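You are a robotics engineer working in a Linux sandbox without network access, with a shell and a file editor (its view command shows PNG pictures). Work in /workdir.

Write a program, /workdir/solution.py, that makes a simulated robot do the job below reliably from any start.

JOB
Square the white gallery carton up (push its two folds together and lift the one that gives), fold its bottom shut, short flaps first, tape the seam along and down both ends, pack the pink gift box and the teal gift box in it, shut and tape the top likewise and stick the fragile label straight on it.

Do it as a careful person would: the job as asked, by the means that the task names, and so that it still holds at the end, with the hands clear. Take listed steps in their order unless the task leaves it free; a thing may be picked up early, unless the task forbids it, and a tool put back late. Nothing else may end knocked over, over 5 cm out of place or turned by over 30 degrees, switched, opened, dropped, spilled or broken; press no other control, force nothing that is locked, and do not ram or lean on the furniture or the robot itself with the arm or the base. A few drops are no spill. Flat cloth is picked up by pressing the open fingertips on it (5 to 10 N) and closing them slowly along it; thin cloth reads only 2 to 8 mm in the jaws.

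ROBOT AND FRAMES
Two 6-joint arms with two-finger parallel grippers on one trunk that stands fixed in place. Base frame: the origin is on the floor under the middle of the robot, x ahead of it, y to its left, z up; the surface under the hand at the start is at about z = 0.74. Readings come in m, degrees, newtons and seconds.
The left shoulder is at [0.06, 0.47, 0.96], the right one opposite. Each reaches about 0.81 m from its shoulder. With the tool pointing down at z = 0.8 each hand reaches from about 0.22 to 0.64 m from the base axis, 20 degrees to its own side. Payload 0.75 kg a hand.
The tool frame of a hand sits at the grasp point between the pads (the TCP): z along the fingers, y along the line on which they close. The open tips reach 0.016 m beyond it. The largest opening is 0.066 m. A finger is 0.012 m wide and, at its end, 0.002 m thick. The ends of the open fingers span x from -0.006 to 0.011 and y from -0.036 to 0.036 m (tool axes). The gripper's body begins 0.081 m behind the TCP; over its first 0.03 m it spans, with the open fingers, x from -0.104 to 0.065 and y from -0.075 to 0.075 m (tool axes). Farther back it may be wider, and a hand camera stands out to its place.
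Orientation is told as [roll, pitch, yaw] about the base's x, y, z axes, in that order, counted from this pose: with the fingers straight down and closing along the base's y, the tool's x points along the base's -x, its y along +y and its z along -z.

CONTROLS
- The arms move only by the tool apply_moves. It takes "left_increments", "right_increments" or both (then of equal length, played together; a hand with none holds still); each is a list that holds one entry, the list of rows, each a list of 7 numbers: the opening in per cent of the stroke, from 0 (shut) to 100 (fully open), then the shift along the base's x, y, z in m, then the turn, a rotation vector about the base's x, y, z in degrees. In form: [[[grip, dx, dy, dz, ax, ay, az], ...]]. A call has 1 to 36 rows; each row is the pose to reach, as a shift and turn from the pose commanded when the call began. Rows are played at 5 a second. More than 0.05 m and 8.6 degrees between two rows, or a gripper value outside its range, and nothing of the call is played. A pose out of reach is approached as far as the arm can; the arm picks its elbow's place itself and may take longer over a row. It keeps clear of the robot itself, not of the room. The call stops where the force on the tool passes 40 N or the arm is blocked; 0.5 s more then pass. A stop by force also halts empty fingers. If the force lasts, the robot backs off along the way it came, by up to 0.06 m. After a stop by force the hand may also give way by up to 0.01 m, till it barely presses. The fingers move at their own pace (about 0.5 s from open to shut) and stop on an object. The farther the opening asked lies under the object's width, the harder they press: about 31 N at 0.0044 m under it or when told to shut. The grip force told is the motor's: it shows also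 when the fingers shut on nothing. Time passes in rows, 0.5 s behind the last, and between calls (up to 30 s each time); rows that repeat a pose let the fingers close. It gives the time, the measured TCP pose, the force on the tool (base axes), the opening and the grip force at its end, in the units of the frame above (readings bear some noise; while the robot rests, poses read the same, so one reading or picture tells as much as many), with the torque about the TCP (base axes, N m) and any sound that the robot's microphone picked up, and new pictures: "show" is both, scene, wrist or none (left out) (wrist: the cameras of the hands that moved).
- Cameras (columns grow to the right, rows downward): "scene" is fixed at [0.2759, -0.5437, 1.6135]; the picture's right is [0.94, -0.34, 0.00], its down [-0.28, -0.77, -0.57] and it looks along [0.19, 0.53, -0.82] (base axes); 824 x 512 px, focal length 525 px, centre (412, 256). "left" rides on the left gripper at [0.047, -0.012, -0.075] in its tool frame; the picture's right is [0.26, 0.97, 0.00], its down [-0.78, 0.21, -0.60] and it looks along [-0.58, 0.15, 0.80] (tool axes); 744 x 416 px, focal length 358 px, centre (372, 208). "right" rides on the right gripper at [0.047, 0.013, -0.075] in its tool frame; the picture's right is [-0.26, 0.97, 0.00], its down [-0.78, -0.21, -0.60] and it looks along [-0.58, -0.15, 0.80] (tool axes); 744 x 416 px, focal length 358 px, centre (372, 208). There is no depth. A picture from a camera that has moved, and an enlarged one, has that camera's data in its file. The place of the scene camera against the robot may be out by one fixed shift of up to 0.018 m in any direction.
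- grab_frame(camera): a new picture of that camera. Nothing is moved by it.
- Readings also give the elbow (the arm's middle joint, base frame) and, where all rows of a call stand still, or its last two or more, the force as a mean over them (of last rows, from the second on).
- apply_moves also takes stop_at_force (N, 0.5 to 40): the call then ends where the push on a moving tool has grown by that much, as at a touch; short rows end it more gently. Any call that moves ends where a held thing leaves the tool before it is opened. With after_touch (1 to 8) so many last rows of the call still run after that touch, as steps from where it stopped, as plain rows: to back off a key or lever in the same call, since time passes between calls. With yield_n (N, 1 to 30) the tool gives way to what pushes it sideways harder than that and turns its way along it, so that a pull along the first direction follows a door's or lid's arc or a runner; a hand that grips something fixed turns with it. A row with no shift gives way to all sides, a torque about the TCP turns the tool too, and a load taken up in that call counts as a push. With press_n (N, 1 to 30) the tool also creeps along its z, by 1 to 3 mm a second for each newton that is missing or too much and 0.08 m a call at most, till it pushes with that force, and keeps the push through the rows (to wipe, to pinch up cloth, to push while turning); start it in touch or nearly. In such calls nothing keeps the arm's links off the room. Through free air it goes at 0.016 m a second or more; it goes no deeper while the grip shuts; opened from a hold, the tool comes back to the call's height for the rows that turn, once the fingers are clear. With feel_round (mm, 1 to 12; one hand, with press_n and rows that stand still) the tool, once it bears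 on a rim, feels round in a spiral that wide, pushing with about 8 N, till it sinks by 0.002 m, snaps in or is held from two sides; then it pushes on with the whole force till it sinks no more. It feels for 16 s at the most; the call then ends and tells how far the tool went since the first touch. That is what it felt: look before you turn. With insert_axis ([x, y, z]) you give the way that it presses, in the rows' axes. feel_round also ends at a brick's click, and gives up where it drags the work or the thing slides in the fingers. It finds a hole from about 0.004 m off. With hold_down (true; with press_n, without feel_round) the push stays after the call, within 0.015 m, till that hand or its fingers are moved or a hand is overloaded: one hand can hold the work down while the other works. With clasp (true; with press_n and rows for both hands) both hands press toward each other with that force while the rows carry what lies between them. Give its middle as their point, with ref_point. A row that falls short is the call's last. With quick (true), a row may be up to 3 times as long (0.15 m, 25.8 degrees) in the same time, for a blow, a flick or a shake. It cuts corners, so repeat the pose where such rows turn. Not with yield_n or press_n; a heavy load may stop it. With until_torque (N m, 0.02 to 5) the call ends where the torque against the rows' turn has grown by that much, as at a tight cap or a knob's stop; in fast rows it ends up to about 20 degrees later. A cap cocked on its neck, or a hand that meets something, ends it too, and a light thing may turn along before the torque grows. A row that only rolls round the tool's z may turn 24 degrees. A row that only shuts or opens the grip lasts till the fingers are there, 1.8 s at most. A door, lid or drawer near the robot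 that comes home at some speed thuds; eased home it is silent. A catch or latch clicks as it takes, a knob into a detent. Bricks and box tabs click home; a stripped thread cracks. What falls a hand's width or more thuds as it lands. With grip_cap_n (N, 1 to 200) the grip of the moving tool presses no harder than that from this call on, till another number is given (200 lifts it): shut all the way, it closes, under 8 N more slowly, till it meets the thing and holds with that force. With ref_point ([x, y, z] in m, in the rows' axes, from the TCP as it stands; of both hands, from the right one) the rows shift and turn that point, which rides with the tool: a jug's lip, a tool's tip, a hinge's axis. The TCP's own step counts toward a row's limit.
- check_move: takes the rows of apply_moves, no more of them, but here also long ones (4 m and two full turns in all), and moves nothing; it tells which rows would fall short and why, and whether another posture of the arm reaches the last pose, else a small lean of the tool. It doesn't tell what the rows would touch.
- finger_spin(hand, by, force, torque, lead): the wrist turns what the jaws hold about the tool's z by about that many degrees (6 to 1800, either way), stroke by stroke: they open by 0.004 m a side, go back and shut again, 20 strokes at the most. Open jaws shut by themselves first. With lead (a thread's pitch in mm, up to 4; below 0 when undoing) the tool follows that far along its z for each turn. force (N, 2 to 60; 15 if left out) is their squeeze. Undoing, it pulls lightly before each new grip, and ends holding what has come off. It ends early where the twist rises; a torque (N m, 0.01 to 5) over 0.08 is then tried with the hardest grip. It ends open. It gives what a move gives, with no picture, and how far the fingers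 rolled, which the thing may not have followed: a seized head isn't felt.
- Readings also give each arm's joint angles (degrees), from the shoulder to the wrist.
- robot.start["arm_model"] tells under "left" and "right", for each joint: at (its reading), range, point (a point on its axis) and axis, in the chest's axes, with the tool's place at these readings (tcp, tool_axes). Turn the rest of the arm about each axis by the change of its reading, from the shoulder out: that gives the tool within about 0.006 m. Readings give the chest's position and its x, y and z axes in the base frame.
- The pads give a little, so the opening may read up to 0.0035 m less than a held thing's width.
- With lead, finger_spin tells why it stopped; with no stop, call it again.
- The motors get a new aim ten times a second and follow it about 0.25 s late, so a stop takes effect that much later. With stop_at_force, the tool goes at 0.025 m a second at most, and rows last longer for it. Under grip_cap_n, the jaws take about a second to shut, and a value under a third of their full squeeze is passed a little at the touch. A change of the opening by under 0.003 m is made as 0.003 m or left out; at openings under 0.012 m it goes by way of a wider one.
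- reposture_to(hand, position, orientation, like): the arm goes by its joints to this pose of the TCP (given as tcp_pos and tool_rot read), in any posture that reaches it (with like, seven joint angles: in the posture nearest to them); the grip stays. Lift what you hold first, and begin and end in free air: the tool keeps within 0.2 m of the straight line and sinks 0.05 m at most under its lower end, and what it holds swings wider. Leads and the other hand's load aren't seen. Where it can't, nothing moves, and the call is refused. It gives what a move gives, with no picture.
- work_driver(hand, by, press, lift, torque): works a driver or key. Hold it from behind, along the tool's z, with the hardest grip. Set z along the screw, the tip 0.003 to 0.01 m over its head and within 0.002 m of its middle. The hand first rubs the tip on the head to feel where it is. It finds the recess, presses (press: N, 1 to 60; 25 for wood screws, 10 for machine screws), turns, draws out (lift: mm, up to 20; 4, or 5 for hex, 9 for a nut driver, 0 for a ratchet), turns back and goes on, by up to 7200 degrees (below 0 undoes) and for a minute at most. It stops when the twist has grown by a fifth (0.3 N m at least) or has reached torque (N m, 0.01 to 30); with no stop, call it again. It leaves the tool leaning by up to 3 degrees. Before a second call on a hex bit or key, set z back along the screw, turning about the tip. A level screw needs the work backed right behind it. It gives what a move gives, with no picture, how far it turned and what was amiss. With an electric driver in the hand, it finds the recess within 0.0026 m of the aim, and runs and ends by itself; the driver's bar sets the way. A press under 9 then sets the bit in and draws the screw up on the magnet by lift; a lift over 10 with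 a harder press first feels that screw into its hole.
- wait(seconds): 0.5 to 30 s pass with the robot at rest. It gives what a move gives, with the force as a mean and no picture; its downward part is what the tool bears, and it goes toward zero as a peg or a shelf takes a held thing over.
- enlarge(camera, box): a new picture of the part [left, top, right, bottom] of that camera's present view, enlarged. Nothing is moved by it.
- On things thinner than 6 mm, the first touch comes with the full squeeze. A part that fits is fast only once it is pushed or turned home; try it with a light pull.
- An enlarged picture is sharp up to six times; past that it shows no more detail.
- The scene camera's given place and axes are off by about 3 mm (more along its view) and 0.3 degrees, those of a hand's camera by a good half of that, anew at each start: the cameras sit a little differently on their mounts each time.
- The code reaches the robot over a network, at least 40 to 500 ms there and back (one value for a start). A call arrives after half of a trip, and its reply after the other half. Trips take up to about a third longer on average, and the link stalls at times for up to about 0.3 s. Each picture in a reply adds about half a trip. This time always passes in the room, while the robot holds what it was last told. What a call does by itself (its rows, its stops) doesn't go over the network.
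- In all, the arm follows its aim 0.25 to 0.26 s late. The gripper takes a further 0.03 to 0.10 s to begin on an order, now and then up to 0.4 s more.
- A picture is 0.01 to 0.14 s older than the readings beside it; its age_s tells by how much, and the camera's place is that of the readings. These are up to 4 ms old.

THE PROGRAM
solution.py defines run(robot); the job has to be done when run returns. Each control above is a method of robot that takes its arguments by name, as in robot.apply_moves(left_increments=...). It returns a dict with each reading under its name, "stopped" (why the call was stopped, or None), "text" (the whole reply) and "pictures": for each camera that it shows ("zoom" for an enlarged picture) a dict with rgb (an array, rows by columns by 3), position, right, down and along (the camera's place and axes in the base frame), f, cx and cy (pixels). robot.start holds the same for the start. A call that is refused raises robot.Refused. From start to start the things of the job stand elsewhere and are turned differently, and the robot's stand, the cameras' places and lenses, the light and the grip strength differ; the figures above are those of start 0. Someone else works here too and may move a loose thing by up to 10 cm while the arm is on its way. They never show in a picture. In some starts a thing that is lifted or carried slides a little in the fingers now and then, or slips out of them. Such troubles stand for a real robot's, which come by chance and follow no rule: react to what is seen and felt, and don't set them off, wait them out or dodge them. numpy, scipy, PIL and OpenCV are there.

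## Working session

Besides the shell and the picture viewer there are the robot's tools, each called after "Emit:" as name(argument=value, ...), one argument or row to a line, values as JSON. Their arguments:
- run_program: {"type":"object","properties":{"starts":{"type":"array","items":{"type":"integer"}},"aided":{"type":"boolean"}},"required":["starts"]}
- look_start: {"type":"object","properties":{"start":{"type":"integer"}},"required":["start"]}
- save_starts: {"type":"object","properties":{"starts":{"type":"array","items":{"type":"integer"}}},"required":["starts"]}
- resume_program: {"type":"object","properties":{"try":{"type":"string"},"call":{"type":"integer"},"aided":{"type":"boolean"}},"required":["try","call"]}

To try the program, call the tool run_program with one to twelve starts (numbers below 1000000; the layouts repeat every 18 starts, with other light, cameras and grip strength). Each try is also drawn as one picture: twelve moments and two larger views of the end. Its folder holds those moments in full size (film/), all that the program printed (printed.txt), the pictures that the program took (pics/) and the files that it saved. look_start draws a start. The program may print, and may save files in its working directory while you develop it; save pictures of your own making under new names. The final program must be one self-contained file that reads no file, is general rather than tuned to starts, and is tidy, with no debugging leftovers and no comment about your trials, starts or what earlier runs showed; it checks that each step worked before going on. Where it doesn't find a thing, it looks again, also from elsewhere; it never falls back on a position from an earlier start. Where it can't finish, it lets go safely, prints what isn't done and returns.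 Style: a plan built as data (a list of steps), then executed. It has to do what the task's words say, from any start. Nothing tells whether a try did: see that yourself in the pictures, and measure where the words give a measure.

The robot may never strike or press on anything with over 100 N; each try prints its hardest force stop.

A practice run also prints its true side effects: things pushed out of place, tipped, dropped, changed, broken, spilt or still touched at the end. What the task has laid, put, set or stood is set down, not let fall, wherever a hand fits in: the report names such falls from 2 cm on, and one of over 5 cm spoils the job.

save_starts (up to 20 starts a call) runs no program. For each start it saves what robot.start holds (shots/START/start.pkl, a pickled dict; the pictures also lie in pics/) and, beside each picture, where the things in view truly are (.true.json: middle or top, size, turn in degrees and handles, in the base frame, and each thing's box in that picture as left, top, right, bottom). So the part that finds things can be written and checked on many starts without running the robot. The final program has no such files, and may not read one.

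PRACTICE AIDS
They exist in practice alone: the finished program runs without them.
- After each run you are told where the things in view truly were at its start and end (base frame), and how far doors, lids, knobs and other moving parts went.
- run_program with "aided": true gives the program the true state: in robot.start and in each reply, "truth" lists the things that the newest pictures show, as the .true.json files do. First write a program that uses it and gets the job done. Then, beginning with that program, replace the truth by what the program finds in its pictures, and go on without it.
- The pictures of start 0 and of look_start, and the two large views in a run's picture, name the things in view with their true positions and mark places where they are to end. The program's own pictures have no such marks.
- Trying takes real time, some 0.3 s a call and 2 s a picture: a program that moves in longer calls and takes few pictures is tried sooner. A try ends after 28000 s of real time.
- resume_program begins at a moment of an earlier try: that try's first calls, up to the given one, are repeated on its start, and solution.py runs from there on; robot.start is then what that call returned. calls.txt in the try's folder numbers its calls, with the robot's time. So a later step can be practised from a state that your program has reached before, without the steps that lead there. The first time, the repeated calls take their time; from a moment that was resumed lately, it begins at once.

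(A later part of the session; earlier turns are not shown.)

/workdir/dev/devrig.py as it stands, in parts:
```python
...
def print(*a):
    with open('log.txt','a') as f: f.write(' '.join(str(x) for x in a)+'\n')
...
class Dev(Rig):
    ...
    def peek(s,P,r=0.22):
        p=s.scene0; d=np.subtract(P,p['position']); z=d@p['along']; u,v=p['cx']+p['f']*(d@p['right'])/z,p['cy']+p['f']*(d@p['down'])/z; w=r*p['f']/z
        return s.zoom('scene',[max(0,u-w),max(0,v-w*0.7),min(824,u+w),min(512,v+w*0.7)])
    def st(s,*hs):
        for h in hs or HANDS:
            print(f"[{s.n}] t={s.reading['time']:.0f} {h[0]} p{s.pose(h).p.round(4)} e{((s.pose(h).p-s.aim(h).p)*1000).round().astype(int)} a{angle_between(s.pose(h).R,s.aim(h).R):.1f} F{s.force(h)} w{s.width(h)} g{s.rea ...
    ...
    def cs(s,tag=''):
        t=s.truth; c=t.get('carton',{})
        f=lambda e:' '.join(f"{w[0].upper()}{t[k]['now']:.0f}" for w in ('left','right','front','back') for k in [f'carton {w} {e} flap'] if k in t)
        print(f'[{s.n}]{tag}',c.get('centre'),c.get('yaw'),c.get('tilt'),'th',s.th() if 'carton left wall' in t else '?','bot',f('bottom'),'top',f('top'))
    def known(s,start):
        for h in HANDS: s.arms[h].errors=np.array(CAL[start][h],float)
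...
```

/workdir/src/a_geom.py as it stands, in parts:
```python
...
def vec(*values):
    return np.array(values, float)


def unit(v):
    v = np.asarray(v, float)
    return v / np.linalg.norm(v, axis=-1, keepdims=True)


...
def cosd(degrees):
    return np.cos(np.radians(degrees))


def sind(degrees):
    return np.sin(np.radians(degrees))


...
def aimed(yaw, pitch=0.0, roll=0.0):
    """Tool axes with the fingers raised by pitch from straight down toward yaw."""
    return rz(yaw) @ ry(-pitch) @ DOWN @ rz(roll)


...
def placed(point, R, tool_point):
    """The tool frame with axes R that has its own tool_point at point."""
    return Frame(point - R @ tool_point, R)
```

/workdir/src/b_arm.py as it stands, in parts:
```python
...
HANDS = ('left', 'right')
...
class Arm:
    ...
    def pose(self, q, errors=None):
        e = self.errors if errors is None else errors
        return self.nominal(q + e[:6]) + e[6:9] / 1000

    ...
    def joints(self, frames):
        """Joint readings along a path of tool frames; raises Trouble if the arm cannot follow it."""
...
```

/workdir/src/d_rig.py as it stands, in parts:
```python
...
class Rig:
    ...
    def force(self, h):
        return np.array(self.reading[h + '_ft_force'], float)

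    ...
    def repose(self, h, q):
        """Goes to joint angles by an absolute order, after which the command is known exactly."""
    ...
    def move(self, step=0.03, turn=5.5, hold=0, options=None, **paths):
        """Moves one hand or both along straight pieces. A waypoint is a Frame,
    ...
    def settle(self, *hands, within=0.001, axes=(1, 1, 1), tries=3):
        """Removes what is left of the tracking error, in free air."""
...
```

```bash
cd /workdir; cat src/a_geom.py src/b_arm.py src/d_rig.py
```

```text
import re

import cv2
import numpy as np
from scipy.ndimage import map_coordinates
from scipy.optimize import least_squares
from scipy.spatial.transform import Rotation

# ---------------------------------------------------------------- geometry

X, Y, Z = np.eye(3)
DOWN = np.diag([-1.0, 1.0, -1.0])    # tool axes with the fingers straight down


class Trouble(Exception):
    """A step could not be done or did not work."""


def vec(*values):
    return np.array(values, float)


def unit(v):
    v = np.asarray(v, float)
    return v / np.linalg.norm(v, axis=-1, keepdims=True)


def about(axis, degrees):
    """Rotation matrices about a coordinate axis, for one angle or many."""
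    a = np.radians(degrees)
    m = np.zeros(np.shape(a) + (3, 3))
    i, j = (axis + 1) % 3, (axis + 2) % 3
    m[..., axis, axis] = 1
    m[..., i, i] = m[..., j, j] = np.cos(a)
    m[..., j, i] = np.sin(a)
    m[..., i, j] = -np.sin(a)
    return m


def rx(degrees):
    return about(0, degrees)


def ry(degrees):
    return about(1, degrees)


def rz(degrees):
    return about(2, degrees)


def spin(rotvec):
    return Rotation.from_rotvec(rotvec, degrees=True).as_matrix()


def rotvec(matrix):
    return Rotation.from_matrix(matrix).as_rotvec(degrees=True)


def angle_between(a, b):
    return np.linalg.norm(rotvec(b @ a.T))


def blend(a, b, t):
    return spin(t * rotvec(b @ a.T)) @ a


def wrap(degrees, period=360):
    return (degrees + period / 2) % period - period / 2


def cosd(degrees):
    return np.cos(np.radians(degrees))


def sind(degrees):
    return np.sin(np.radians(degrees))


def heading(v):
    return np.degrees(np.arctan2(v[1], v[0]))


def aimed(yaw, pitch=0.0, roll=0.0):
    """Tool axes with the fingers raised by pitch from straight down toward yaw."""
    return rz(yaw) @ ry(-pitch) @ DOWN @ rz(roll)


def tool_axes(along, closing):
    """Tool axes from the way the fingers point and the line on which they close."""
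    z = unit(along)
    y = unit(closing - z * np.dot(closing, z))
    return np.column_stack([np.cross(y, z), y, z])


class Frame:
    """A place and axes; calling it maps its own coordinates to the parent's."""

    def __init__(self, p, R=np.eye(3)):
        self.p, self.R = np.array(p, float), np.array(R, float)

    def __call__(self, *point):
        return self.p + np.asarray(point[0] if len(point) == 1 else point, float) @ self.R.T

    def __matmul__(self, other):
        return Frame(self(other.p), self.R @ other.R)

    def __add__(self, shift):
        return Frame(self.p + shift, self.R)

    def __sub__(self, shift):
        return Frame(self.p - shift, self.R)

    def local(self, points):
        return (np.asarray(points, float) - self.p) @ self.R

    def inverse(self):
        return Frame(-self.p @ self.R, self.R.T)

    def turned(self, R, pivot):
        return Frame(pivot + R @ (self.p - pivot), R @ self.R)

    def toward(self, other, t):
        return Frame(self.p + (other.p - self.p) * t, blend(self.R, other.R, t))


def placed(point, R, tool_point):
    """The tool frame with axes R that has its own tool_point at point."""
    return Frame(point - R @ tool_point, R)


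# -------------------------------------------------------------------- arms

HANDS = ('left', 'right')
STROKE = 0.066
JOINT_LOW = vec(-170, -100, 4, -172, 8, -172)
JOINT_HIGH = vec(170, 68, 172, 172, 123, 172)
JOINT_FRICTION = vec(0.22, 1.0, 0.5, 0.28, 0.3, 0.28)    # degrees of lag either way
UPPER_ARM, FOREARM, HAND_LENGTH = vec(0.06, 0, 0.3), 0.3, 0.2
FLANGE = np.array([[0, 0, 1], [0, 1, 0], [-1, 0, 0.0]])
TIP = vec(0.005, 0, 0.017)    # the middle of the shut fingers' end, in tool axes


def fingertip(side, opening=STROKE):
    """The end of the finger on the tool's +y (side 1) or -y (side -1) side."""
    return TIP + Y * side * opening / 2


def joint_sag(q):
    return vec(0, 0.5 + 1.35 * sind(q[1] + 11.3), 0.35, 0, 0, 0)


class Arm:
    """Kinematics of one arm, as read (nominal) and as it truly stands."""

    def __init__(self, name):
        self.name = name
        self.side = 1 if name == 'left' else -1
        self.shoulder = vec(0.06, 0.47 * self.side, 0.96)
        self.errors = np.zeros(15)    # joint offsets, shoulder shift (mm), camera shift (mm) and turn

    def chain(self, q):
        """Elbow, wrist, TCP and tool axes for one row of joint angles or many."""
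        q, s = np.asarray(q, float), -self.side
        R = rz(s * q[..., 0]) @ ry(q[..., 1])
        elbow = self.shoulder + R @ UPPER_ARM
        R = R @ ry(q[..., 2] - 90)
        wrist = elbow + FOREARM * R[..., 0]
        R = R @ rx(s * q[..., 3]) @ ry(q[..., 4]) @ rx(s * q[..., 5]) @ FLANGE
        return elbow, wrist, wrist + HAND_LENGTH * R[..., 2], R

    def nominal(self, q):
        return Frame(*self.chain(q)[2:])

    def pose(self, q, errors=None):
        e = self.errors if errors is None else errors
        return self.nominal(q + e[:6]) + e[6:9] / 1000

    def solve_nominal(self, p, R):
        """Joint angles for one tool pose or many; NaN where it is too far."""
        s = -self.side
        w = p - HAND_LENGTH * R[..., 2] - self.shoulder
        a, b, d = np.linalg.norm(UPPER_ARM), FOREARM, np.linalg.norm(w, axis=-1)
        bend = np.degrees(np.arctan2(UPPER_ARM[0], UPPER_ARM[2]))
        with np.errstate(invalid='ignore'):
            at_shoulder = np.degrees(np.arccos((a * a + d * d - b * b) / (2 * a * d)))
            at_elbow = np.degrees(np.arccos((a * a + b * b - d * d) / (2 * a * b)))
        waist = np.degrees(np.arctan2(w[..., 1], w[..., 0]))
        lean = np.degrees(np.arctan2(np.hypot(w[..., 0], w[..., 1]), w[..., 2])) - at_shoulder - bend
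        elbow = 180 - at_elbow + bend
        M = np.swapaxes(rz(waist) @ ry(lean + elbow - 90), -1, -2) @ R @ FLANGE.T
        return np.stack([s * waist, lean, elbow,
                         s * np.degrees(np.arctan2(M[..., 1, 0], -M[..., 2, 0])),
                         np.degrees(np.arccos(np.clip(M[..., 0, 0], -1, 1))),
                         s * np.degrees(np.arctan2(M[..., 0, 1], M[..., 0, 2]))], -1)

    def solve(self, p, R):
        """Joint readings that truly put the tool at one pose or many."""
        return self.solve_nominal(p - self.errors[6:9] / 1000, R) - self.errors[:6]

    def joints(self, frames):
        """Joint readings along a path of tool frames; raises Trouble if the arm cannot follow it."""
        q = self.solve(np.array([f.p for f in frames]), np.array([f.R for f in frames]))
        if not within_limits(q).all():
            i = int(np.argmin(within_limits(q)))
            raise Trouble(f'the {self.name} hand cannot reach {frames[i].p.round(3)} (joints {q[i].round()})')
        if len(q) > 1 and np.abs(np.diff(q, axis=0)).max() > 150:
            raise Trouble(f'the {self.name} wrist would have to turn past its stop')
        return q


def within_limits(q, margin=0):
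    return ((q >= JOINT_LOW + margin) & (q <= JOINT_HIGH - margin)).all(-1)


# ------------------------------------------------------------------ motion

class Rig:
    """Moves the hands to true poses, leading each joint by its sag and friction."""

    def __init__(self, robot):
        self.robot, self.reading = robot, dict(robot.start)
        self.arms = {h: Arm(h) for h in HANDS}
        self.goal = {h: self.q(h) for h in HANDS}         # joint readings aimed at
        self.command = {h: None for h in HANDS}           # what the robot was last told
        self.lead = {h: np.zeros(6) for h in HANDS}
        self.trim = {h: np.zeros(3) for h in HANDS}
        self.opening = {h: STROKE for h in HANDS}

    def call(self, name, **arguments):
        try:
            reply = getattr(self.robot, name)(**arguments)
        except self.robot.Refused as refusal:
            raise Trouble(f'{name} was refused: {refusal}')
        self.reading.update(reply)
        return reply

    def read_pose(self, h):
        R = Rotation.from_euler('xyz', self.reading[h + '_tool_rot'], degrees=True).as_matrix()
        return Frame(self.reading[h + '_tcp_pos'], R @ DOWN)

    def q(self, h):
        """The joint readings, refined by the tool pose, which is told more finely."""
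        coarse = np.delete(np.array(self.reading[h + '_joint angles'], float), 2)
        pose = self.read_pose(h)
        fine = self.arms[h].solve_nominal(pose.p, pose.R)
        return fine if np.abs(fine - coarse).max() < 1 else coarse

    def pose(self, h):
        return self.arms[h].pose(self.q(h))

    def aim(self, h):
        return self.arms[h].pose(self.goal[h])

    def force(self, h):
        return np.array(self.reading[h + '_ft_force'], float)

    def width(self, h):
        return self.reading[h + '_gripper_width']

    def repose(self, h, q):
        """Goes to joint angles by an absolute order, after which the command is known exactly."""
        pose = self.arms[h].nominal(q)
        rpy = Rotation.from_matrix(pose.R @ DOWN).as_euler('xyz', degrees=True)
        self.call('reposture_to', hand=h, position=pose.p.tolist(), orientation=rpy.tolist(),
                  like=np.insert(q, 2, 0).tolist())
        self.command[h], self.goal[h], self.trim[h] = pose, self.q(h), np.zeros(3)
        self.lead[h] = np.clip(q - self.goal[h], -3, 3)

    def play(self, tracks, hold=0, **options):
        """Plays {hand: (rows of joint angles, openings)}; returns the reason of a stop, or None."""
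        rows = {}
        for h, (joints, openings) in tracks.items():
            q, lead, rows[h] = self.goal[h], self.lead[h], []
            for after, opening in zip(joints, openings):
                step, q = after - q, after
                lead = lead + (np.sign(step) * JOINT_FRICTION - joint_sag(q) - lead) * (1 - np.exp(-np.abs(step) / 0.25))
                rows[h].append((self.arms[h].nominal(q + lead) + self.trim[h], opening, q, lead))
            rows[h] += rows[h][-1:] * hold
        count = len(next(iter(rows.values())))
        for part in np.array_split(np.arange(count), -(-count // 36)):
            increments = {
                h + '_increments': [[[float(np.clip(100 * rows[h][i][1] / STROKE, 0, 100)),
                                      *(rows[h][i][0].p - self.command[h].p).tolist(),
                                      *rotvec(rows[h][i][0].R @ self.command[h].R.T).tolist()] for i in part]]
                for h in rows}
            stopped = self.call('apply_moves', **increments, **options)['stopped']
            if stopped:
                found = re.search(r'row (\d+)', stopped)
                last = part[min(int(found.group(1)), len(part)) - 1] if found else part[0]
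                for h in rows:
                    self.opening[h], self.goal[h] = rows[h][last][1], self.q(h)
                    self.lead[h], self.trim[h] = -joint_sag(self.goal[h]), np.zeros(3)
                    self.command[h] = self.arms[h].nominal(self.goal[h] + self.lead[h])
                return stopped
            for h in rows:
                self.command[h], self.opening[h], self.goal[h], self.lead[h] = rows[h][part[-1]]
        return None

    def move(self, step=0.03, turn=5.5, hold=0, options=None, **paths):
        """Moves one hand or both along straight pieces. A waypoint is a Frame,
        an opening, or both as a pair; the hands reach their n-th waypoints together."""
        paths = {h: w if isinstance(w, list) else [w] for h, w in paths.items()}
        now = {h: (self.aim(h), self.opening[h]) for h in paths}
        frames, openings = {h: [now[h][0]] for h in paths}, {h: [] for h in paths}
        for i in range(max(map(len, paths.values()))):
            then = {}
            for h, path in paths.items():
                w = path[min(i, len(path) - 1)]
                then[h] = w if isinstance(w, tuple) else (w, now[h][1]) if isinstance(w, Frame) else (now[h][0], w)
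            n = max(1, *(int(np.ceil(max(np.linalg.norm(then[h][0].p - now[h][0].p) / step,
                                         angle_between(now[h][0].R, then[h][0].R) / turn) - 1e-6)) for h in paths))
            for h in paths:
                for t in np.arange(1, n + 1) / n:
                    frames[h].append(now[h][0].toward(then[h][0], t))
                    openings[h].append(now[h][1] + (then[h][1] - now[h][1]) * t)
            now = then
        tracks = {h: (self.arms[h].joints(frames[h][1:]), openings[h]) for h in paths}
        return self.play(tracks, hold, **(options or {}))

    def sweep(self, h, corners, opening=None):
        """Follows straight pieces in joint space."""
        arm, rows, q = self.arms[h], [], self.goal[h]
        for corner in corners:
            line = q + (corner - q) * np.linspace(0, 1, 41)[:, None]
            _, _, p, R = arm.chain(line)
            cost = np.max([np.linalg.norm(np.diff(p, axis=0), axis=1) / 0.034,
                           np.linalg.norm(rotvec(R[1:] @ R[:-1].transpose(0, 2, 1)), axis=1) / 6.0,
                           np.abs(np.diff(line, axis=0)).max(1) / 8.0], axis=0) + 1e-9
            total = np.r_[0, np.cumsum(cost)]
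            n = int(np.ceil(total[-1]))
            rows += [q + (corner - q) * np.interp(total[-1] * (k + 1) / n, total, np.linspace(0, 1, 41))
                     for k in range(n)]
            q = corner
        return self.play({h: (rows, [self.opening[h] if opening is None else opening] * len(rows))})

    def settle(self, *hands, within=0.001, axes=(1, 1, 1), tries=3):
        """Removes what is left of the tracking error, in free air."""
        for _ in range(tries):
            misses = {h: (self.aim(h).p - self.pose(h).p) * axes for h in hands}
            misses = {h: m for h, m in misses.items() if np.abs(m).max() > within}
            if not misses:
                return
            tracks = {}
            for h, miss in misses.items():
                tracks[h] = [self.goal[h]], [self.opening[h]]
                self.goal[h] = self.arms[h].joints([self.aim(h) - miss])[0]
                self.trim[h] = self.trim[h] + 0.5 * miss
            self.play(tracks)
```

```bash
cd /workdir; cat dev/devrig.py dev/mk dev/dry.py dev/see dev/e9.py
```

```text
import os, glob, pickle, builtins
def print(*a):
    with open('log.txt','a') as f: f.write(' '.join(str(x) for x in a)+'\n')
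np.set_printoptions(suppress=True,linewidth=200)
class _P(pickle.Pickler):
    def reducer_override(s,o):
        if isinstance(o,type) and o.__name__ in globals() and globals()[o.__name__] is o and o.__module__ not in('builtins',) and not o.__module__.startswith(('numpy','scipy')): return eval,(f'__import__("builtins")._G["{o.__name__}"]',)
        return NotImplemented
builtins._G=globals()
class Dev(Rig):
    def __init__(s,robot):
        s.arms={h:Arm(h) for h in HANDS}
        super().__init__(robot); s.n=0; s.truth={}; s.mem={}
        s.scene0={k:v for k,v in robot.start.get('pictures',{}).get('scene',{}).items() if k!='rgb'}
        s.resumed=os.path.exists('/workdir/dev/resume.txt')
        if s.resumed:
            t,n=open('/workdir/dev/resume.txt').read().split()
            s.__dict__.update(pickle.load(open(glob.glob(f'/workdir/runs/{t}*')[0]+f'/st/{n}.pkl','rb'))); s.n=int(n); s.resumed=True
        s.note(robot.start)
    def note(s,r):
        for t in r.get('truth') or []: s.truth[t['name'].replace('white gallery ','')]=t
    def save(s):
        os.makedirs('st',exist_ok=True); d={k:v for k,v in s.__dict__.items() if k!='robot'}; d['reading']={k:v for k,v in s.reading.items() if k!='pictures'}
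        with open(f'st/{s.n}.pkl','wb') as f: _P(f).dump(d)
    def call(s,name,**k):
        s.save(); r=super().call(name,**k); s.n+=1; s.note(r)
        extra=[l for l in r.get('text','').split('\n') if l and not l.startswith(('time','left_','right_','chest','left joints','right joints','stopped in','stops so far'))]
        if extra and name not in('grab_frame','enlarge'): print('TEXT',s.n,extra)
        if r.get('stopped'): print('STOP',s.n,r['stopped'][:110])
        return r
    def pic(s,c): return s.call('grab_frame',camera=c)['pictures'][c]
    def zoom(s,c,box): return s.call('enlarge',camera=c,box=[int(b) for b in box])['pictures']['zoom']
    def peek(s,P,r=0.22):
        p=s.scene0; d=np.subtract(P,p['position']); z=d@p['along']; u,v=p['cx']+p['f']*(d@p['right'])/z,p['cy']+p['f']*(d@p['down'])/z; w=r*p['f']/z
        return s.zoom('scene',[max(0,u-w),max(0,v-w*0.7),min(824,u+w),min(512,v+w*0.7)])
    def st(s,*hs):
        for h in hs or HANDS:
            print(f"[{s.n}] t={s.reading['time']:.0f} {h[0]} p{s.pose(h).p.round(4)} e{((s.pose(h).p-s.aim(h).p)*1000).round().astype(int)} a{angle_between(s.pose(h).R,s.aim(h).R):.1f} F{s.force(h)} w{s.width(h)} g{s.reading[h+'_gripper_force']}")
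    def th(s): return s.truth['carton left wall']['now']
    def cs(s,tag=''):
        t=s.truth; c=t.get('carton',{})
        f=lambda e:' '.join(f"{w[0].upper()}{t[k]['now']:.0f}" for w in ('left','right','front','back') for k in [f'carton {w} {e} flap'] if k in t)
        print(f'[{s.n}]{tag}',c.get('centre'),c.get('yaw'),c.get('tilt'),'th',s.th() if 'carton left wall' in t else '?','bot',f('bottom'),'top',f('top'))
    def known(s,start):
        for h in HANDS: s.arms[h].errors=np.array(CAL[start][h],float)
    def go(s,h,F,opening=None): return s.sweep(h,s.arms[h].joints([F]),opening)
CAL={6:{'left':[0.9,0.1,-0.3,-3.4,-0.8,0.5,-5.8,-4.4,-0.1,-0.3,0.4,0.8,0.5,0.3,0],'right':[-0.9,0,-0.2,2.5,-0.2,0.5,-0.9,-0.6,0,-0.2,-0.8,-0.1,0.1,0.3,0]},
     7:{'left':[0.2,0.3,-0.7,-2.1,3.0,2.6,5.4,-2.9,-4.6,-2.7,0.2,-3.5,0.1,0,0],'right':[0.6,0.1,0.2,-1.5,1.3,-1.4,6.4,0.1,0.7,-1,0.2,0.7,0,0.2,0]},
     2:{'left':[0.1,0.2,-0.2,-0.5,0,-4.9,-1.2,0.2,0.4,-2.1,-0.8,2.6,0.2,0,0],'right':[0.1,0.4,0.2,-1.1,0.9,6.8,5.4,2.4,3.8,2.2,-0.2,-0.1,0,0,0]}}
def run(robot):
    g=Dev(robot)
    try: experiment(g)
    except Trouble as e:
        import traceback; print('TROUBLE',e,[f.lineno-EXP0 for f in traceback.extract_tb(e.__traceback__) if f.name=='experiment'])
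    g.save(); print('end call',g.n)
#!/bin/bash
# mk file [try call]
cd /workdir; cat src/[a-y]_*.py dev/devrig.py > solution.py; echo "EXP0=$(( $(wc -l < solution.py) + 1 ))" >> solution.py; cat $1 >> solution.py
if [ -n "$2" ]; then echo "$2 $3" > dev/resume.txt; else rm -f dev/resume.txt; fi
python3 dev/dry.py ${DRY:-6} $V
"dry run of solution.py on an ideal kinematic robot"
import sys,os,pickle,json,glob,runpy,numpy as np,tempfile,traceback
start=int(sys.argv[1]) if len(sys.argv)>1 else 7
os.chdir(tempfile.mkdtemp())
S={'__name__':'sol'}; exec(compile(open('/workdir/solution.py').read(),'/workdir/solution.py','exec'),S)
K={}; exec(open('/workdir/dev/kin.py').read()+open('/workdir/dev/rig.py').read(),K)
st=pickle.load(open(f'/workdir/shots/{start}/start.pkl','rb')); T={}
for x in sorted(glob.glob(f'/workdir/shots/{start}/pics/*.true.json')):
    d=json.load(open(x))
    for t in (d if isinstance(d,list) else d.get('things',d)): T[t['name']]=t
st['truth']=list(T.values()); pics=st['pictures']
if os.path.exists('/workdir/dev/resume.txt'):
    t,n=open('/workdir/dev/resume.txt').read().split()
    k=pickle.load(open(glob.glob(f'/workdir/runs/{t}*')[0]+f'/st/{n}.pkl','rb')); st={**k['reading'],'pictures':pics,'truth':[]}
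Rot=K['Rot']
class R:
    Refused=MemoryError
    def __init__(s):
        s.start=st; s.r={**st,'stopped':None,'text':''}
        s.c={h:(np.array(st[h+'_tcp_pos']),K['rpy2R'](st[h+'_tool_rot'])) for h in ('left','right')}
        if 'k' in globals(): s.c={h:(k['command'][h].p,k['command'][h].R) for h in s.c}
    def put(s,h,p,T,like=None):
        q=K['near_ik'](h,p,T,np.array(s.r[h+'_joint angles'] if like is None else like)); s.c[h]=(p,T)
        s.r[h+'_tcp_pos']=list(p); s.r[h+'_tool_rot']=list(K['R2rpy'](T)); s.r[h+'_joint angles']=list(q)
    def reposture_to(s,hand,position,orientation,like=None): s.put(hand,np.array(position),K['rpy2R'](orientation),like); return dict(s.r)
    def apply_moves(s,**k):
        for h in ('left','right'):
            if h+'_increments' in k:
                p,T=s.c[h]; last=np.zeros(7)
                for w in map(np.array,k[h+'_increments'][0]):
                    assert k.get('quick') or np.linalg.norm((w-last)[1:4])<=0.05 and (Rot.from_rotvec(w[4:],degrees=True)*Rot.from_rotvec(last[4:],degrees=True).inv()).magnitude()<=np.radians(8.6),'row too long'
                    last=w; s.put(h,p+w[1:4],Rot.from_rotvec(w[4:],degrees=True).as_matrix()@T); s.r[h+'_gripper_width']=w[0]*0.00066
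        return dict(s.r)
    def grab_frame(s,camera): return {**s.r,'pictures':pics}
    def enlarge(s,camera,box): return {**s.r,'pictures':{'zoom':pics[camera]}}
    def wait(s,seconds): return dict(s.r)
try: S['run'](R()); print('dry ok')
except Exception as e:
    tb=traceback.extract_tb(e.__traceback__); print('DRY FAIL',repr(e)); [print('  ',f.lineno,f.line[:150]) for f in tb[1:3]]
L=open('log.txt').read() if os.path.exists('log.txt') else ''
print(L if len(sys.argv)>2 else ''.join(l+'\n' for l in L.split('\n') if l.startswith(('TROUBLE','DRY'))),end='')
#!/bin/bash
# see [n last pics] [cols] [scale]
cd /workdir; d=$(dev/last); cat $d/log.txt; python3 dev/mont.py pics/m.png ${2:-2} ${3:-0.7} $(ls $d/pics/*.png | tail -${1:-4})
def experiment(g):
    g.known(6)
    TL=aimed(-90,35,0); TR=aimed(90,45,0)
    lead=vec(0.0005,0,0.017)
    def P(T,y,z):
        c=np.array(g.truth['carton']['centre']); return placed(vec(c[0],c[1]+y,0.74+z),T,lead)
    g.repose('right',g.arms['right'].joints([P(TR,-0.25,0.14)])[0])
    g.repose('left',g.arms['left'].joints([P(TL,0.11,0.14)])[0])
    TL=aimed(-90,20,0)
    for hl,hr in ((0.0035,0.009),(0.0035,0.0105),(0.0035,0.0075)):
        print('heights',hl,hr)
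        g.move(left=P(TL,0.108,0.02),right=P(TR,-0.248,0.02))
        g.move(left=P(TL,0.108,hl),right=P(TR,-0.248,hr),step=0.005); g.settle('left','right',within=0.0006); 
        L0,R0=P(TL,0.1,hl),P(TR,-0.24,hr)
        g.move(left=L0,right=R0,step=0.003); g.st(); g.cs()
        g.zoom('right',[200,40,600,200])
        for d,z in ((0.008,0),(0.016,0),(0.018,0.006),(0.022,0.012)):
            stop=g.move(left=L0-Y*d,right=R0+Y*d+Z*z,step=0.004,hold=2); g.st('right'); g.cs()
            if stop or g.th()>5: break
        if stop or g.th()>5: break
        g.move(left=[L0,L0+Y*0.008],right=[R0,R0-Y*0.008],step=0.01)
    g.peek(g.truth['carton']['centre'])
```

View /workdir/start0/pics/000_scene.png

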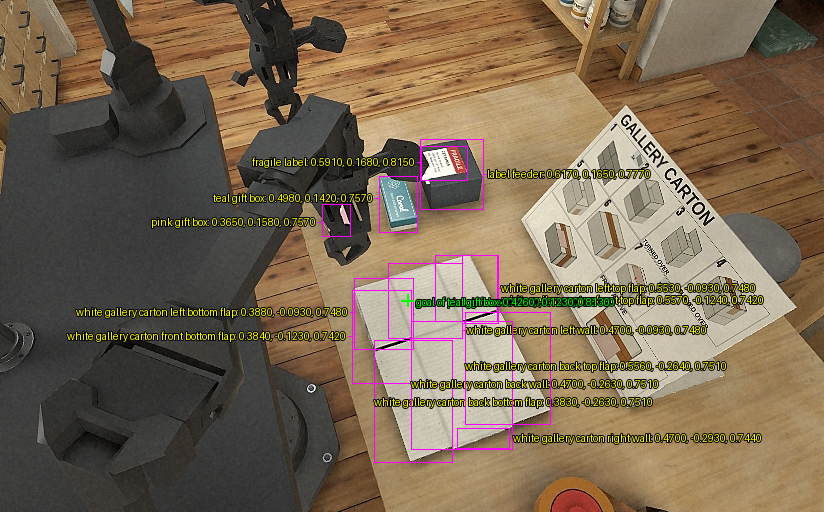

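```bash
cd /workdir; cat runs/024_start6/log.txt; ls runs/024_start6 runs/024_start6/pics; cat runs/024_start6/calls.txt | cut -c1-150; python3 - <<'E'
import json,glob
for f in sorted(glob.glob('shots/6/pics/*scene*.true.json')):
    d=json.load(open(f))
    for t in (d if isinstance(d,list) else d.get('things',d)): print(json.dumps(t)[:420])
E
```

```text
heights 0.0035 0.009
[8] t=12 l p[0.4718 0.088  0.7593] e[2 3 0] a0.2 F[-12.4  10.4   4.1] w0.066 g0.1
[8] t=12 r p[ 0.4689 -0.2721  0.7611] e[-1  0  0] a0.5 F[-8.1 -4.5  4.3] w0.066 g0.1
[8] [0.47, -0.019, 0.742] -90.0 0 th 2.0 bot L0 R-0 F0 B0 top L0 R-0 F0 B0
[10] t=14 r p[ 0.4732 -0.2723  0.7603] e[ 3 -9 -1] a1.2 F[ -7.  -11.    5.6] w0.066 g0.1
[10] [0.472, -0.02, 0.742] -90.0 0 th 2.0 bot L0 R-0 F0 B0 top L0 R-0 F0 B0
[11] t=16 r p[ 0.4759 -0.2726  0.7585] e[  6 -17  -3] a1.8 F[ -7.5 -18.2   5.8] w0.066 g0.1
[11] [0.475, -0.02, 0.742] -90.0 0 th 2.0 bot L0 R-0 F0 B0 top L0 R-0 F0 B0
[12] t=17 r p[ 0.4762 -0.2726  0.7619] e[  6 -19  -5] a2.0 F[  4.4 -16.3  -7.4] w0.066 g0.1
[12] [0.477, -0.021, 0.742] -90.0 0 th 3.3 bot L0 R-0 F0 B0 top L0 R-0 F0 B0
STOP 13 stopped in row 4 (left hand): the force on the tool passed its limit at 40 N (the readings are from after the 
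[13] t=18 r p[ 0.4777 -0.2732  0.7672] e[0 0 0] a0.0 F[-0.3 -1.9 -0.6] w0.066 g0.0
[13] [0.478, -0.021, 0.742] -90.0 0 th 5.2 bot L0 R-0 F0 B0 top L0 R-0 F0 B0
end call 14
runs/024_start6:
calls.txt
film
film.png
log.txt
pics
printed.txt
solution.py
st

runs/024_start6/pics:
000_left.json
000_left.png
000_right.json
000_right.png
000_scene.json
000_scene.png
011_zoom.json
011_zoom.png
017_zoom.json
017_zoom.png
1 3.1 s reposture_to
2 5.3 s reposture_to
3 6.8 s apply_moves
4 8.3 s apply_moves
5 9.2 s apply_moves
6 10.1 s apply_moves
7 11.0 s apply_moves
8 12.3 s apply_moves
9 12.5 s enlarge
10 14.1 s apply_moves
11 15.6 s apply_moves
12 17.1 s apply_moves
13 18.4 s apply_moves
14 18.6 s enlarge
{"name": "white gallery carton", "centre": [0.47, -0.02, 0.742], "size": [0.2, 0.101, 0.004], "yaw": -90.0, "tilt": 0, "foot_top_z": [0.74, 0.743]}
{"name": "pink gift box", "centre": [0.379, 0.22, 0.757], "size": [0.125, 0.056, 0.034], "yaw": -93.0, "tilt": 0, "foot_top_z": [0.74, 0.774], "box": [321, 196, 358, 257]}
{"name": "white gallery carton inside", "top": [0.425, -0.02, 0.813], "size": [0.188, 0.128], "yaw": -90.0}
{"name": "teal gift box", "centre": [0.473, 0.229, 0.757], "size": [0.125, 0.056, 0.034], "yaw": -105.0, "tilt": 0, "foot_top_z": [0.74, 0.774], "box": [369, 185, 398, 242]}
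{"name": "fragile label", "centre": [0.585, 0.26, 0.815], "size": [0.076, 0.114, 0.0], "yaw": -93.0, "tilt": 0, "foot_top_z": [0.814, 0.816], "box": [401, 155, 465, 189]}
{"name": "white gallery carton front bottom flap", "centre": [0.384, -0.02, 0.742], "handles": [[0.356, 0.012, 0.742]], "moves": "turns", "axis": [0.0, 1.0, 0.0], "pivot": [0.419, -0.02, 0.742], "now": 0.0, "shut_open": [90.0, 0.0], "box": [339, 290, 394, 373]}
{"name": "white gallery carton left bottom flap", "centre": [0.388, 0.01, 0.748], "handles": [[0.36, -0.012, 0.749]], "moves": "turns", "axis": [0.0, -1.0, 0.03], "pivot": [0.423, 0.01, 0.748], "now": 0.0, "shut_open": [90.0, 0.0], "box": [341, 280, 396, 351]}
{"name": "white gallery carton back bottom flap", "centre": [0.384, -0.16, 0.751], "handles": [[0.356, -0.192, 0.751]], "moves": "turns", "axis": [0.0, -1.0, 0.0], "pivot": [0.419, -0.16, 0.751], "now": 0.0, "shut_open": [90.0, 0.0], "box": [354, 344, 427, 468]}
{"name": "label feeder", "centre": [0.611, 0.259, 0.777], "size": [0.12, 0.118, 0.075], "yaw": -93.0, "tilt": 0, "foot_top_z": [0.74, 0.815], "box": [411, 147, 481, 219]}
{"name": "white gallery carton right bottom flap", "centre": [0.388, -0.19, 0.744], "handles": [[0.36, -0.168, 0.743]], "moves": "turns", "axis": [0.0, 1.0, -0.03], "pivot": [0.423, -0.19, 0.744], "now": -0.0, "shut_open": [90.0, 0.0], "box": [385, 456, 426, 468]}
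{"name": "white gallery carton left wall", "centre": [0.47, 0.01, 0.748], "moves": "turns", "axis": [-1.0, 0.0, 0.0], "pivot": [0.47, -0.06, 0.749], "now": 2.0, "shut_open": [90.0, 0.0], "box": [377, 268, 448, 341]}
{"name": "white gallery carton back wall", "centre": [0.47, -0.16, 0.751], "moves": "turns", "axis": [-1.0, 0.0, 0.0], "pivot": [0.47, -0.26, 0.749], "now": 178.0, "shut_open": [90.0, 0.0], "box": [394, 328, 491, 458]}
{"name": "white gallery carton right wall", "centre": [0.47, -0.19, 0.744], "moves": "turns", "axis": [-1.0, 0.0, 0.0], "pivot": [0.47, -0.12, 0.743], "now": 2.0, "shut_open": [90.0, 0.0], "box": [430, 441, 487, 458]}
{"name": "white gallery carton left top flap", "centre": [0.552, 0.01, 0.748], "handles": [[0.58, 0.01, 0.748]], "moves": "turns", "axis": [0.0, 1.0, -0.03], "pivot": [0.517, 0.01, 0.748], "now": 0.0, "shut_open": [90.0, 0.0], "box": [426, 261, 485, 328]}
{"name": "white gallery carton front top flap", "centre": [0.556, -0.02, 0.742], "handles": [[0.584, -0.02, 0.742]], "moves": "turns", "axis": [0.0, -1.0, 0.0], "pivot": [0.521, -0.02, 0.742], "now": 0.0, "shut_open": [90.0, 0.0], "box": [450, 262, 487, 330]}
{"name": "white gallery carton back top flap", "centre": [0.556, -0.16, 0.751], "handles": [[0.584, -0.16, 0.751]], "moves": "turns", "axis": [0.0, 1.0, 0.0], "pivot": [0.521, -0.16, 0.751], "now": 0.0, "shut_open": [90.0, 0.0], "box": [451, 320, 532, 437]}
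```

```bash
cd /workdir; cat > dev/e10.py <<'E'
def experiment(g):
    g.known(6)
    lead=vec(0.0005,0,0.017); trail=vec(0.010,0,0.017)
    c=np.array(g.truth['carton']['centre']); c[2]=0.74
    def L(pitch,y,z=0.0): return placed(c+vec(0,0.1+y,0.0035+z),aimed(-90,pitch,0),lead)
    def R(th,push,pitch,drop=0.0):
        hinge=c+vec(0,-0.1-(0.14-drop)*cosd(th),0.0037+(0.14-drop)*sind(th))
        d=unit(c+vec(0,0.1,0.0035)-hinge)
        return placed(hinge+d*push,aimed(90,pitch,0),lead)
    g.repose('right',g.arms['right'].joints([R(2,-0.01,45)+Z*0.13])[0])
    g.repose('left',g.arms['left'].joints([L(35,0.01,0.14)])[0])
    g.move(left=L(20,0.008,0.02),right=R(2,-0.008,45)+Z*0.012)
    g.move(left=L(20,0.008),right=R(2,-0.008,45),step=0.005); g.settle('left','right',within=0.0006)
    g.move(left=[L(20,0),L(20,-0.012)],right=[R(2,0,45),R(2,0.012,45)],step=0.004); g.st(); g.cs()
    for th,push in ((5,0.012),(10,0.010),(20,0.006),(30,0.004)):
        g.move(left=L(20,-push),right=R(th,push,45+th/2),step=0.006); g.st(); g.cs()
    g.peek(c+Z*0.05)
    for th in (45,60,75,90):
        g.move(left=L(45,-0.002,0.0035),right=R(th,-0.001,min(45+th/2,80),drop=(th-30)/60*0.02),step=0.01); g.st('right'); g.cs()
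    g.peek(c+Z*0.05)
    for th in (90,105,120):
        g.move(right=R(th,-0.003,80,0.02),step=0.01,hold=3); g.cs('held')
        g.move(right=[R(t,-0.003,80,0.02) for t in range(th-10,49,-10)],step=0.02,hold=3); g.cs('free')
        g.move(right=[R(t,-0.003,80,0.02) for t in range(60,th+1,10)],step=0.02)
    g.peek(c+Z*0.05)
E
dev/mk dev/e10.py
```

```text
dry ok
```

Emit:
run_program(
  starts=[6],
  aided=true,
)

```text
start 6: the program ran to its end; ended at 50 s after 28 calls; force stops 0; side effects: pk coral is still touched; picture: runs/025_start6/film.png
truly, at the start (base frame, m): white gallery carton middle [0.47, -0.02, 0.742], turned -90.0 degrees; pink gift box middle [0.379, 0.22, 0.757], turned -93.0 degrees; white gallery carton inside top [0.425, -0.02, 0.813], turned -90.0 degrees; teal gift box middle [0.473, 0.229, 0.757], turned -105.0 degrees; fragile label middle [0.585, 0.26, 0.815], turned -93.0 degrees; white gallery carton front bottom flap middle [0.384, -0.02, 0.742], turned to 0.0 degrees (shut 90.0, open 0.0); white gallery carton left bottom flap middle [0.388, 0.01, 0.748], turned to 0.0 degrees (shut 90.0, open 0.0); white gallery carton back bottom flap middle [0.384, -0.16, 0.751], turned to 0.0 degrees (shut 90.0, open 0.0); label feeder middle [0.611, 0.259, 0.777], turned -93.0 degrees; white gallery carton right bottom flap middle [0.388, -0.19, 0.744], turned to -0.0 degrees (shut 90.0, open 0.0); white gallery carton left wall middle [0.47, 0.01, 0.748], turned to 2.0 degrees (shut 90.0, open 0.0); white gallery carton back wall middle [0.47, -0.16, 0.751], turned to 178.0 degrees (shut 90.0, open 0.0); white gallery carton right wall middle [0.47, -0.19, 0.744], turned to 2.0 degrees (shut 90.0, open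 0.0); white gallery carton left top flap middle [0.552, 0.01, 0.748], turned to 0.0 degrees (shut 90.0, open 0.0); white gallery carton front top flap middle [0.556, -0.02, 0.742], turned to 0.0 degrees (shut 90.0, open 0.0); white gallery carton back top flap middle [0.556, -0.16, 0.751], turned to 0.0 degrees (shut 90.0, open 0.0)
truly, at the end (base frame, m): white gallery carton middle [0.478, -0.017, 0.742], turned -91.0 degrees; pink gift box middle [0.379, 0.22, 0.757], turned -93.0 degrees; white gallery carton inside top [0.433, -0.017, 0.813], turned -91.0 degrees; teal gift box middle [0.469, 0.219, 0.757], turned -105.0 degrees; fragile label middle [0.585, 0.26, 0.815], turned -93.0 degrees; white gallery carton left wall middle [0.478, 0.013, 0.748], turned to 2.0 degrees (shut 90.0, open 0.0); white gallery carton left bottom flap middle [0.396, 0.014, 0.748], turned to 0.1 degrees (shut 90.0, open 0.0); white gallery carton left top flap middle [0.56, 0.012, 0.748], turned to -0.1 degrees (shut 90.0, open 0.0); white gallery carton back wall middle [0.477, -0.157, 0.751], turned to 178.0 degrees (shut 90.0, open 0.0); white gallery carton front bottom flap middle [0.391, -0.016, 0.742], turned to 0.3 degrees (shut 90.0, open 0.0); white gallery carton front top flap middle [0.564, -0.018, 0.742], turned to 0.5 degrees (shut 90.0, open 0.0); white gallery carton back bottom flap middle [0.39, -0.156, 0.751], turned to -0.1 degrees (shut 90.0, open 0.0); white gallery carton back top flap middle [0.563, -0.158, 0.75], turned to 0.1 degrees (shut 90.0, open 0.0); white gallery carton right top flap middle [0.559, -0.188, 0.744], turned to 0.3 degrees (shut 90.0, open 0.0); label feeder middle [0.611, 0.259, 0.777], turned -93.0 degrees; carton leaflet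 middle [0.84, -0.116, 0.873], turned -96.0 degrees
truly, parts that move: white gallery carton front bottom flap turns from 90 (shut) to 0 (open) degrees: 0 at the start, 0 to 0.3 on the way, 0.3 at the end; white gallery carton left bottom flap turns from 90 (shut) to 0 (open) degrees: 0 at the start, 0 to 0.1 on the way, 0.1 at the end; white gallery carton back bottom flap turns from 90 (shut) to 0 (open) degrees: 0 at the start, -0.1 to 0 on the way, -0.1 at the end; white gallery carton right bottom flap turns from 90 (shut) to 0 (open) degrees: -0 at the start, -0 to 0.4 on the way, 0.4 at the end; white gallery carton left wall turns from 90 (shut) to 0 (open) degrees: 2 at the start, 2 to 2 on the way, 2 at the end; white gallery carton back wall turns from 90 (shut) to 0 (open) degrees: 178 at the start, 178 to 178 on the way, 178 at the end; white gallery carton right wall turns from 90 (shut) to 0 (open) degrees: 2 at the start, 2 to 2 on the way, 2 at the end; white gallery carton left top flap turns from 90 (shut) to 0 (open) degrees: 0 at the start, -0.1 to 0 on the way, -0.1 at the end
```

```bash
cd /workdir; dev/see 3 3 0.6
```

```text
[8] t=13 l p[0.4788 0.0871 0.7592] e[ 9 14  0] a1.2 F[-15.   21.8   9.8] w0.066 g0.0
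[8] t=13 r p[ 0.4746 -0.2718  0.7628] e[  5 -12   2] a0.9 F[-12.2 -17.3  11.9] w0.066 g0.1
[8] [0.475, -0.02, 0.742] -90.0 0 th 2.0 bot L0 R-0 F0 B0 top L0 R-0 F0 B0
[9] t=14 l p[0.4789 0.0873 0.7591] e[ 9 14 -1] a1.1 F[-13.3  21.6   8.1] w0.066 g0.1
[9] t=14 r p[ 0.4749 -0.2713  0.7667] e[  5 -12  -1] a1.8 F[ 2.5 -9.8  0. ] w0.066 g0.1
[9] [0.476, -0.02, 0.743] -90.0 0 th 2.0 bot L0 R-0 F0 B0 top L0 R-0 F0 B0
[10] t=15 l p[0.4789 0.0872 0.7591] e[ 9 12 -1] a1.1 F[11.4  1.1  5.2] w0.066 g0.0
[10] t=15 r p[ 0.472  -0.2715  0.7739] e[  2 -11  -5] a1.4 F[ 5.3 -6.1 -7.5] w0.066 g0.0
[10] [0.475, -0.02, 0.745] -91.0 2 th 2.0 bot L0 R-0 F0 B0 top L0 R-0 F0 B0
[11] t=17 l p[0.4784 0.0878 0.7597] e[8 8 0] a0.9 F[12.5 -1.6 -1.4] w0.0656 g0.0
[11] t=17 r p[ 0.4713 -0.2696  0.7987] e[  1 -10  -2] a1.3 F[ 9.1 -6.2 -7.1] w0.066 g0.2
[11] [0.475, -0.019, 0.753] -91.0 6 th 2.0 bot L0 R-0 F0 B0 top L0 R-0 F0 B0
[12] t=18 l p[0.4777 0.0896 0.7595] e[8 8 0] a0.8 F[15.2 -3.5 -1.6] w0.0658 g0.0
[12] t=18 r p[ 0.4729 -0.2644  0.8208] e[  3 -13  -1] a1.6 F[ 9.9 -8.6 -5.4] w0.066 g0.1
[12] [0.474, -0.017, 0.759] -91.0 10 th 2.0 bot L0 R-0 F0 B0 top L0 R-0 F0 B0
[14] t=20 r p[ 0.471  -0.2355  0.8497] e[ 1 -4  3] a1.1 F[-4.9 -0.3 -1.6] w0.066 g0.1
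[14] [0.478, -0.017, 0.742] -91.0 0 th 2.0 bot L0 R0 F0 B-0 top L-0 R0 F0 B0
[15] t=22 r p[ 0.47   -0.2022  0.8627] e[0 0 1] a1.0 F[-8.6 -0.8  4.6] w0.066 g0.1
[15] [0.478, -0.017, 0.742] -91.0 0 th 2.0 bot L0 R0 F0 B-0 top L-0 R0 F0 B0
[16] t=23 r p[ 0.4687 -0.1691  0.869 ] e[-1  1  1] a0.9 F[-8.8 -1.9  4.3] w0.066 g0.2
[16] [0.478, -0.017, 0.742] -91.0 0 th 2.0 bot L0 R0 F0 B-0 top L-0 R0 F0 B0
[17] t=25 r p[ 0.4692 -0.1374  0.8689] e[-1  0  1] a0.7 F[-9.7 -3.8  4.5] w0.066 g0.0
[17] [0.478, -0.017, 0.742] -91.0 0 th 2.0 bot L0 R0 F0 B-0 top L-0 R0 F0 B0
[19]held [0.478, -0.017, 0.742] -91.0 0 th 2.0 bot L0 R0 F0 B-0 top L-0 R0 F0 B0
[20]free [0.478, -0.017, 0.742] -91.0 0 th 2.0 bot L0 R0 F0 B-0 top L-0 R0 F0 B0
[22]held [0.478, -0.017, 0.742] -91.0 0 th 2.0 bot L0 R0 F0 B-0 top L-0 R0 F0 B0
[23]free [0.478, -0.017, 0.742] -91.0 0 th 2.0 bot L0 R0 F0 B-0 top L-0 R0 F0 B0
[25]held [0.478, -0.017, 0.742] -91.0 0 th 2.0 bot L0 R0 F0 B-0 top L-0 R0 F0 B0
[26]free [0.478, -0.017, 0.742] -91.0 0 th 2.0 bot L0 R0 F0 B-0 top L-0 R0 F0 B0
end call 28
```

```bash
cd /workdir; cat > dev/e11.py <<'E'
def experiment(g):
    g.known(6)
    lead=vec(0.0005,0,0.017); trail=vec(0.010,0,0.017)
    def C():
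        c=np.array(g.truth['carton']['centre']); c[2]=0.74; return c
    c=C()
    def L(pitch,y,z=0.0): return placed(c+vec(0,0.1+y,0.0035+z),aimed(-90,pitch,0),lead)
    def R(y,z,pitch=45): return placed(c+vec(0,-0.24+y,0.0086+z),aimed(90,pitch,0),lead)
    g.repose('right',g.arms['right'].joints([R(-0.01,0.13)])[0])
    g.repose('left',g.arms['left'].joints([L(35,0.01,0.14)])[0])
    c0=c.copy()
    for pl,dz,dl,dr in ((22,0,0.016,0.016),(22,-0.0015,0.016,0.016),(22,0.0015,0.016,0.016),(22,-0.003,0.016,0.016),(28,0,0.016,0.016),(28,-0.0015,0.016,0.016),(22,-0.0015,0.012,0.012),(22,-0.0015,0.008,0.008),(22,0,0.012,0.024)):
        c=C(); c[0]-=0.004; zl=0.0095*sind(pl)-0.0035+0.0003
        g.move(left=L(pl,0.008,0.012),right=R(-0.008,0.012))
        g.move(left=L(pl,0.005,zl),right=R(-0.005,dz),step=0.004); g.settle('left','right',within=0.0006)
        g.move(left=L(pl,-0.002,zl),right=R(0.002,dz),step=0.003)
        h0=[g.pose(h)(lead)[2]-0.74 for h in HANDS]
        s=g.move(left=L(pl,-dl,zl),right=R(dr,dz),step=0.004); F=[g.force(h) for h in HANDS]; t0=g.th()
        h1=[g.pose(h)(lead)[2]-0.74 for h in HANDS]
        if not s: s=g.move(right=R(dr,dz+0.012),step=0.004)
        print((pl,dz,dl,dr),'h',(1000*np.array(h0)).round(1),(1000*np.array(h1)).round(1),'F',*F,'th',t0,g.th(),'tilt',g.truth['carton']['tilt'],g.truth['carton']['centre'],'lift',round(1000*(g.pose('right')(lead)[2]-0.74),1))
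        g.move(left=L(pl,-0.004,zl),right=R(0.004,dz),step=0.005); g.move(left=L(pl,0.01,zl),right=R(-0.01,dz),step=0.005)
        if s:
            g.move(left=L(pl,0.01,0.03),right=R(-0.01,0.03))
            for h in HANDS: g.repose(h,g.goal[h])
E
dev/mk dev/e11.py
```

```text
dry ok
```

Emit:
run_program(
  starts=[6],
  aided=true,
)

```text
start 6: the program ran to its end; ended at 115 s after 92 calls; force stops 1, the hardest at 40 N; side effects: none; picture: runs/026_start6/film.png
truly, at the start (base frame, m): white gallery carton middle [0.47, -0.02, 0.742], turned -90.0 degrees; pink gift box middle [0.379, 0.22, 0.757], turned -93.0 degrees; white gallery carton inside top [0.425, -0.02, 0.813], turned -90.0 degrees; teal gift box middle [0.473, 0.229, 0.757], turned -105.0 degrees; fragile label middle [0.585, 0.26, 0.815], turned -93.0 degrees; white gallery carton front bottom flap middle [0.384, -0.02, 0.742], turned to 0.0 degrees (shut 90.0, open 0.0); white gallery carton left bottom flap middle [0.388, 0.01, 0.748], turned to 0.0 degrees (shut 90.0, open 0.0); white gallery carton back bottom flap middle [0.384, -0.16, 0.751], turned to 0.0 degrees (shut 90.0, open 0.0); label feeder middle [0.611, 0.259, 0.777], turned -93.0 degrees; white gallery carton right bottom flap middle [0.388, -0.19, 0.744], turned to -0.0 degrees (shut 90.0, open 0.0); white gallery carton left wall middle [0.47, 0.01, 0.748], turned to 2.0 degrees (shut 90.0, open 0.0); white gallery carton back wall middle [0.47, -0.16, 0.751], turned to 178.0 degrees (shut 90.0, open 0.0); white gallery carton right wall middle [0.47, -0.19, 0.744], turned to 2.0 degrees (shut 90.0, open 0.0); white gallery carton left top flap middle [0.552, 0.01, 0.748], turned to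 0.0 degrees (shut 90.0, open 0.0); white gallery carton front top flap middle [0.556, -0.02, 0.742], turned to 0.0 degrees (shut 90.0, open 0.0); white gallery carton back top flap middle [0.556, -0.16, 0.751], turned to 0.0 degrees (shut 90.0, open 0.0)
truly, at the end (base frame, m): white gallery carton middle [0.506, -0.054, 0.742], turned -87.0 degrees; pink gift box middle [0.379, 0.22, 0.757], turned -93.0 degrees; white gallery carton inside top [0.462, -0.056, 0.813], turned -87.0 degrees; teal gift box middle [0.473, 0.229, 0.757], turned -105.0 degrees; fragile label middle [0.585, 0.26, 0.815], turned -93.0 degrees; white gallery carton left wall middle [0.505, -0.023, 0.748], turned to 2.0 degrees (shut 90.0, open 0.0); white gallery carton right wall middle [0.516, -0.223, 0.744], turned to 2.0 degrees (shut 90.0, open 0.0); white gallery carton right bottom flap middle [0.434, -0.228, 0.744], turned to 0.2 degrees (shut 90.0, open 0.0); white gallery carton left bottom flap middle [0.422, -0.028, 0.748], turned to -0.0 degrees (shut 90.0, open 0.0); white gallery carton left top flap middle [0.587, -0.019, 0.748], turned to 0.0 degrees (shut 90.0, open 0.0); white gallery carton back wall middle [0.515, -0.193, 0.751], turned to 178.0 degrees (shut 90.0, open 0.0); white gallery carton back bottom flap middle [0.428, -0.198, 0.751], turned to 0.0 degrees (shut 90.0, open 0.0); white gallery carton front bottom flap middle [0.42, -0.059, 0.742], turned to 0.3 degrees (shut 90.0, open 0.0); white gallery carton front top flap middle [0.593, -0.048, 0.742], turned to 0.0 degrees (shut 90.0, open 0.0); white gallery carton right top flap middle [0.599, -0.218, 0.744], turned to -0.0 degrees (shut 90.0, open 0.0); white gallery carton back top flap middle [0.601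, -0.188, 0.751], turned to 0.0 degrees (shut 90.0, open 0.0)
truly, parts that move: white gallery carton front bottom flap turns from 90 (shut) to 0 (open) degrees: 0 at the start, 0 to 0.3 on the way, 0.3 at the end; white gallery carton left bottom flap turns from 90 (shut) to 0 (open) degrees: 0 at the start, 0 to 0 on the way, -0 at the end; white gallery carton back bottom flap turns from 90 (shut) to 0 (open) degrees: 0 at the start, 0 to 0 on the way, 0 at the end; white gallery carton right bottom flap turns from 90 (shut) to 0 (open) degrees: -0 at the start, -0 to 0.2 on the way, 0.2 at the end; white gallery carton left wall turns from 90 (shut) to 0 (open) degrees: 2 at the start, 2 to 2.6 on the way, 2 at the end; white gallery carton back wall turns from 90 (shut) to 0 (open) degrees: 178 at the start, 177.4 to 178 on the way, 178 at the end; white gallery carton right wall turns from 90 (shut) to 0 (open) degrees: 2 at the start, 2 to 2.6 on the way, 2 at the end; white gallery carton left top flap turns from 90 (shut) to 0 (open) degrees: 0 at the start, 0 to 0 on the way, 0 at the end
```

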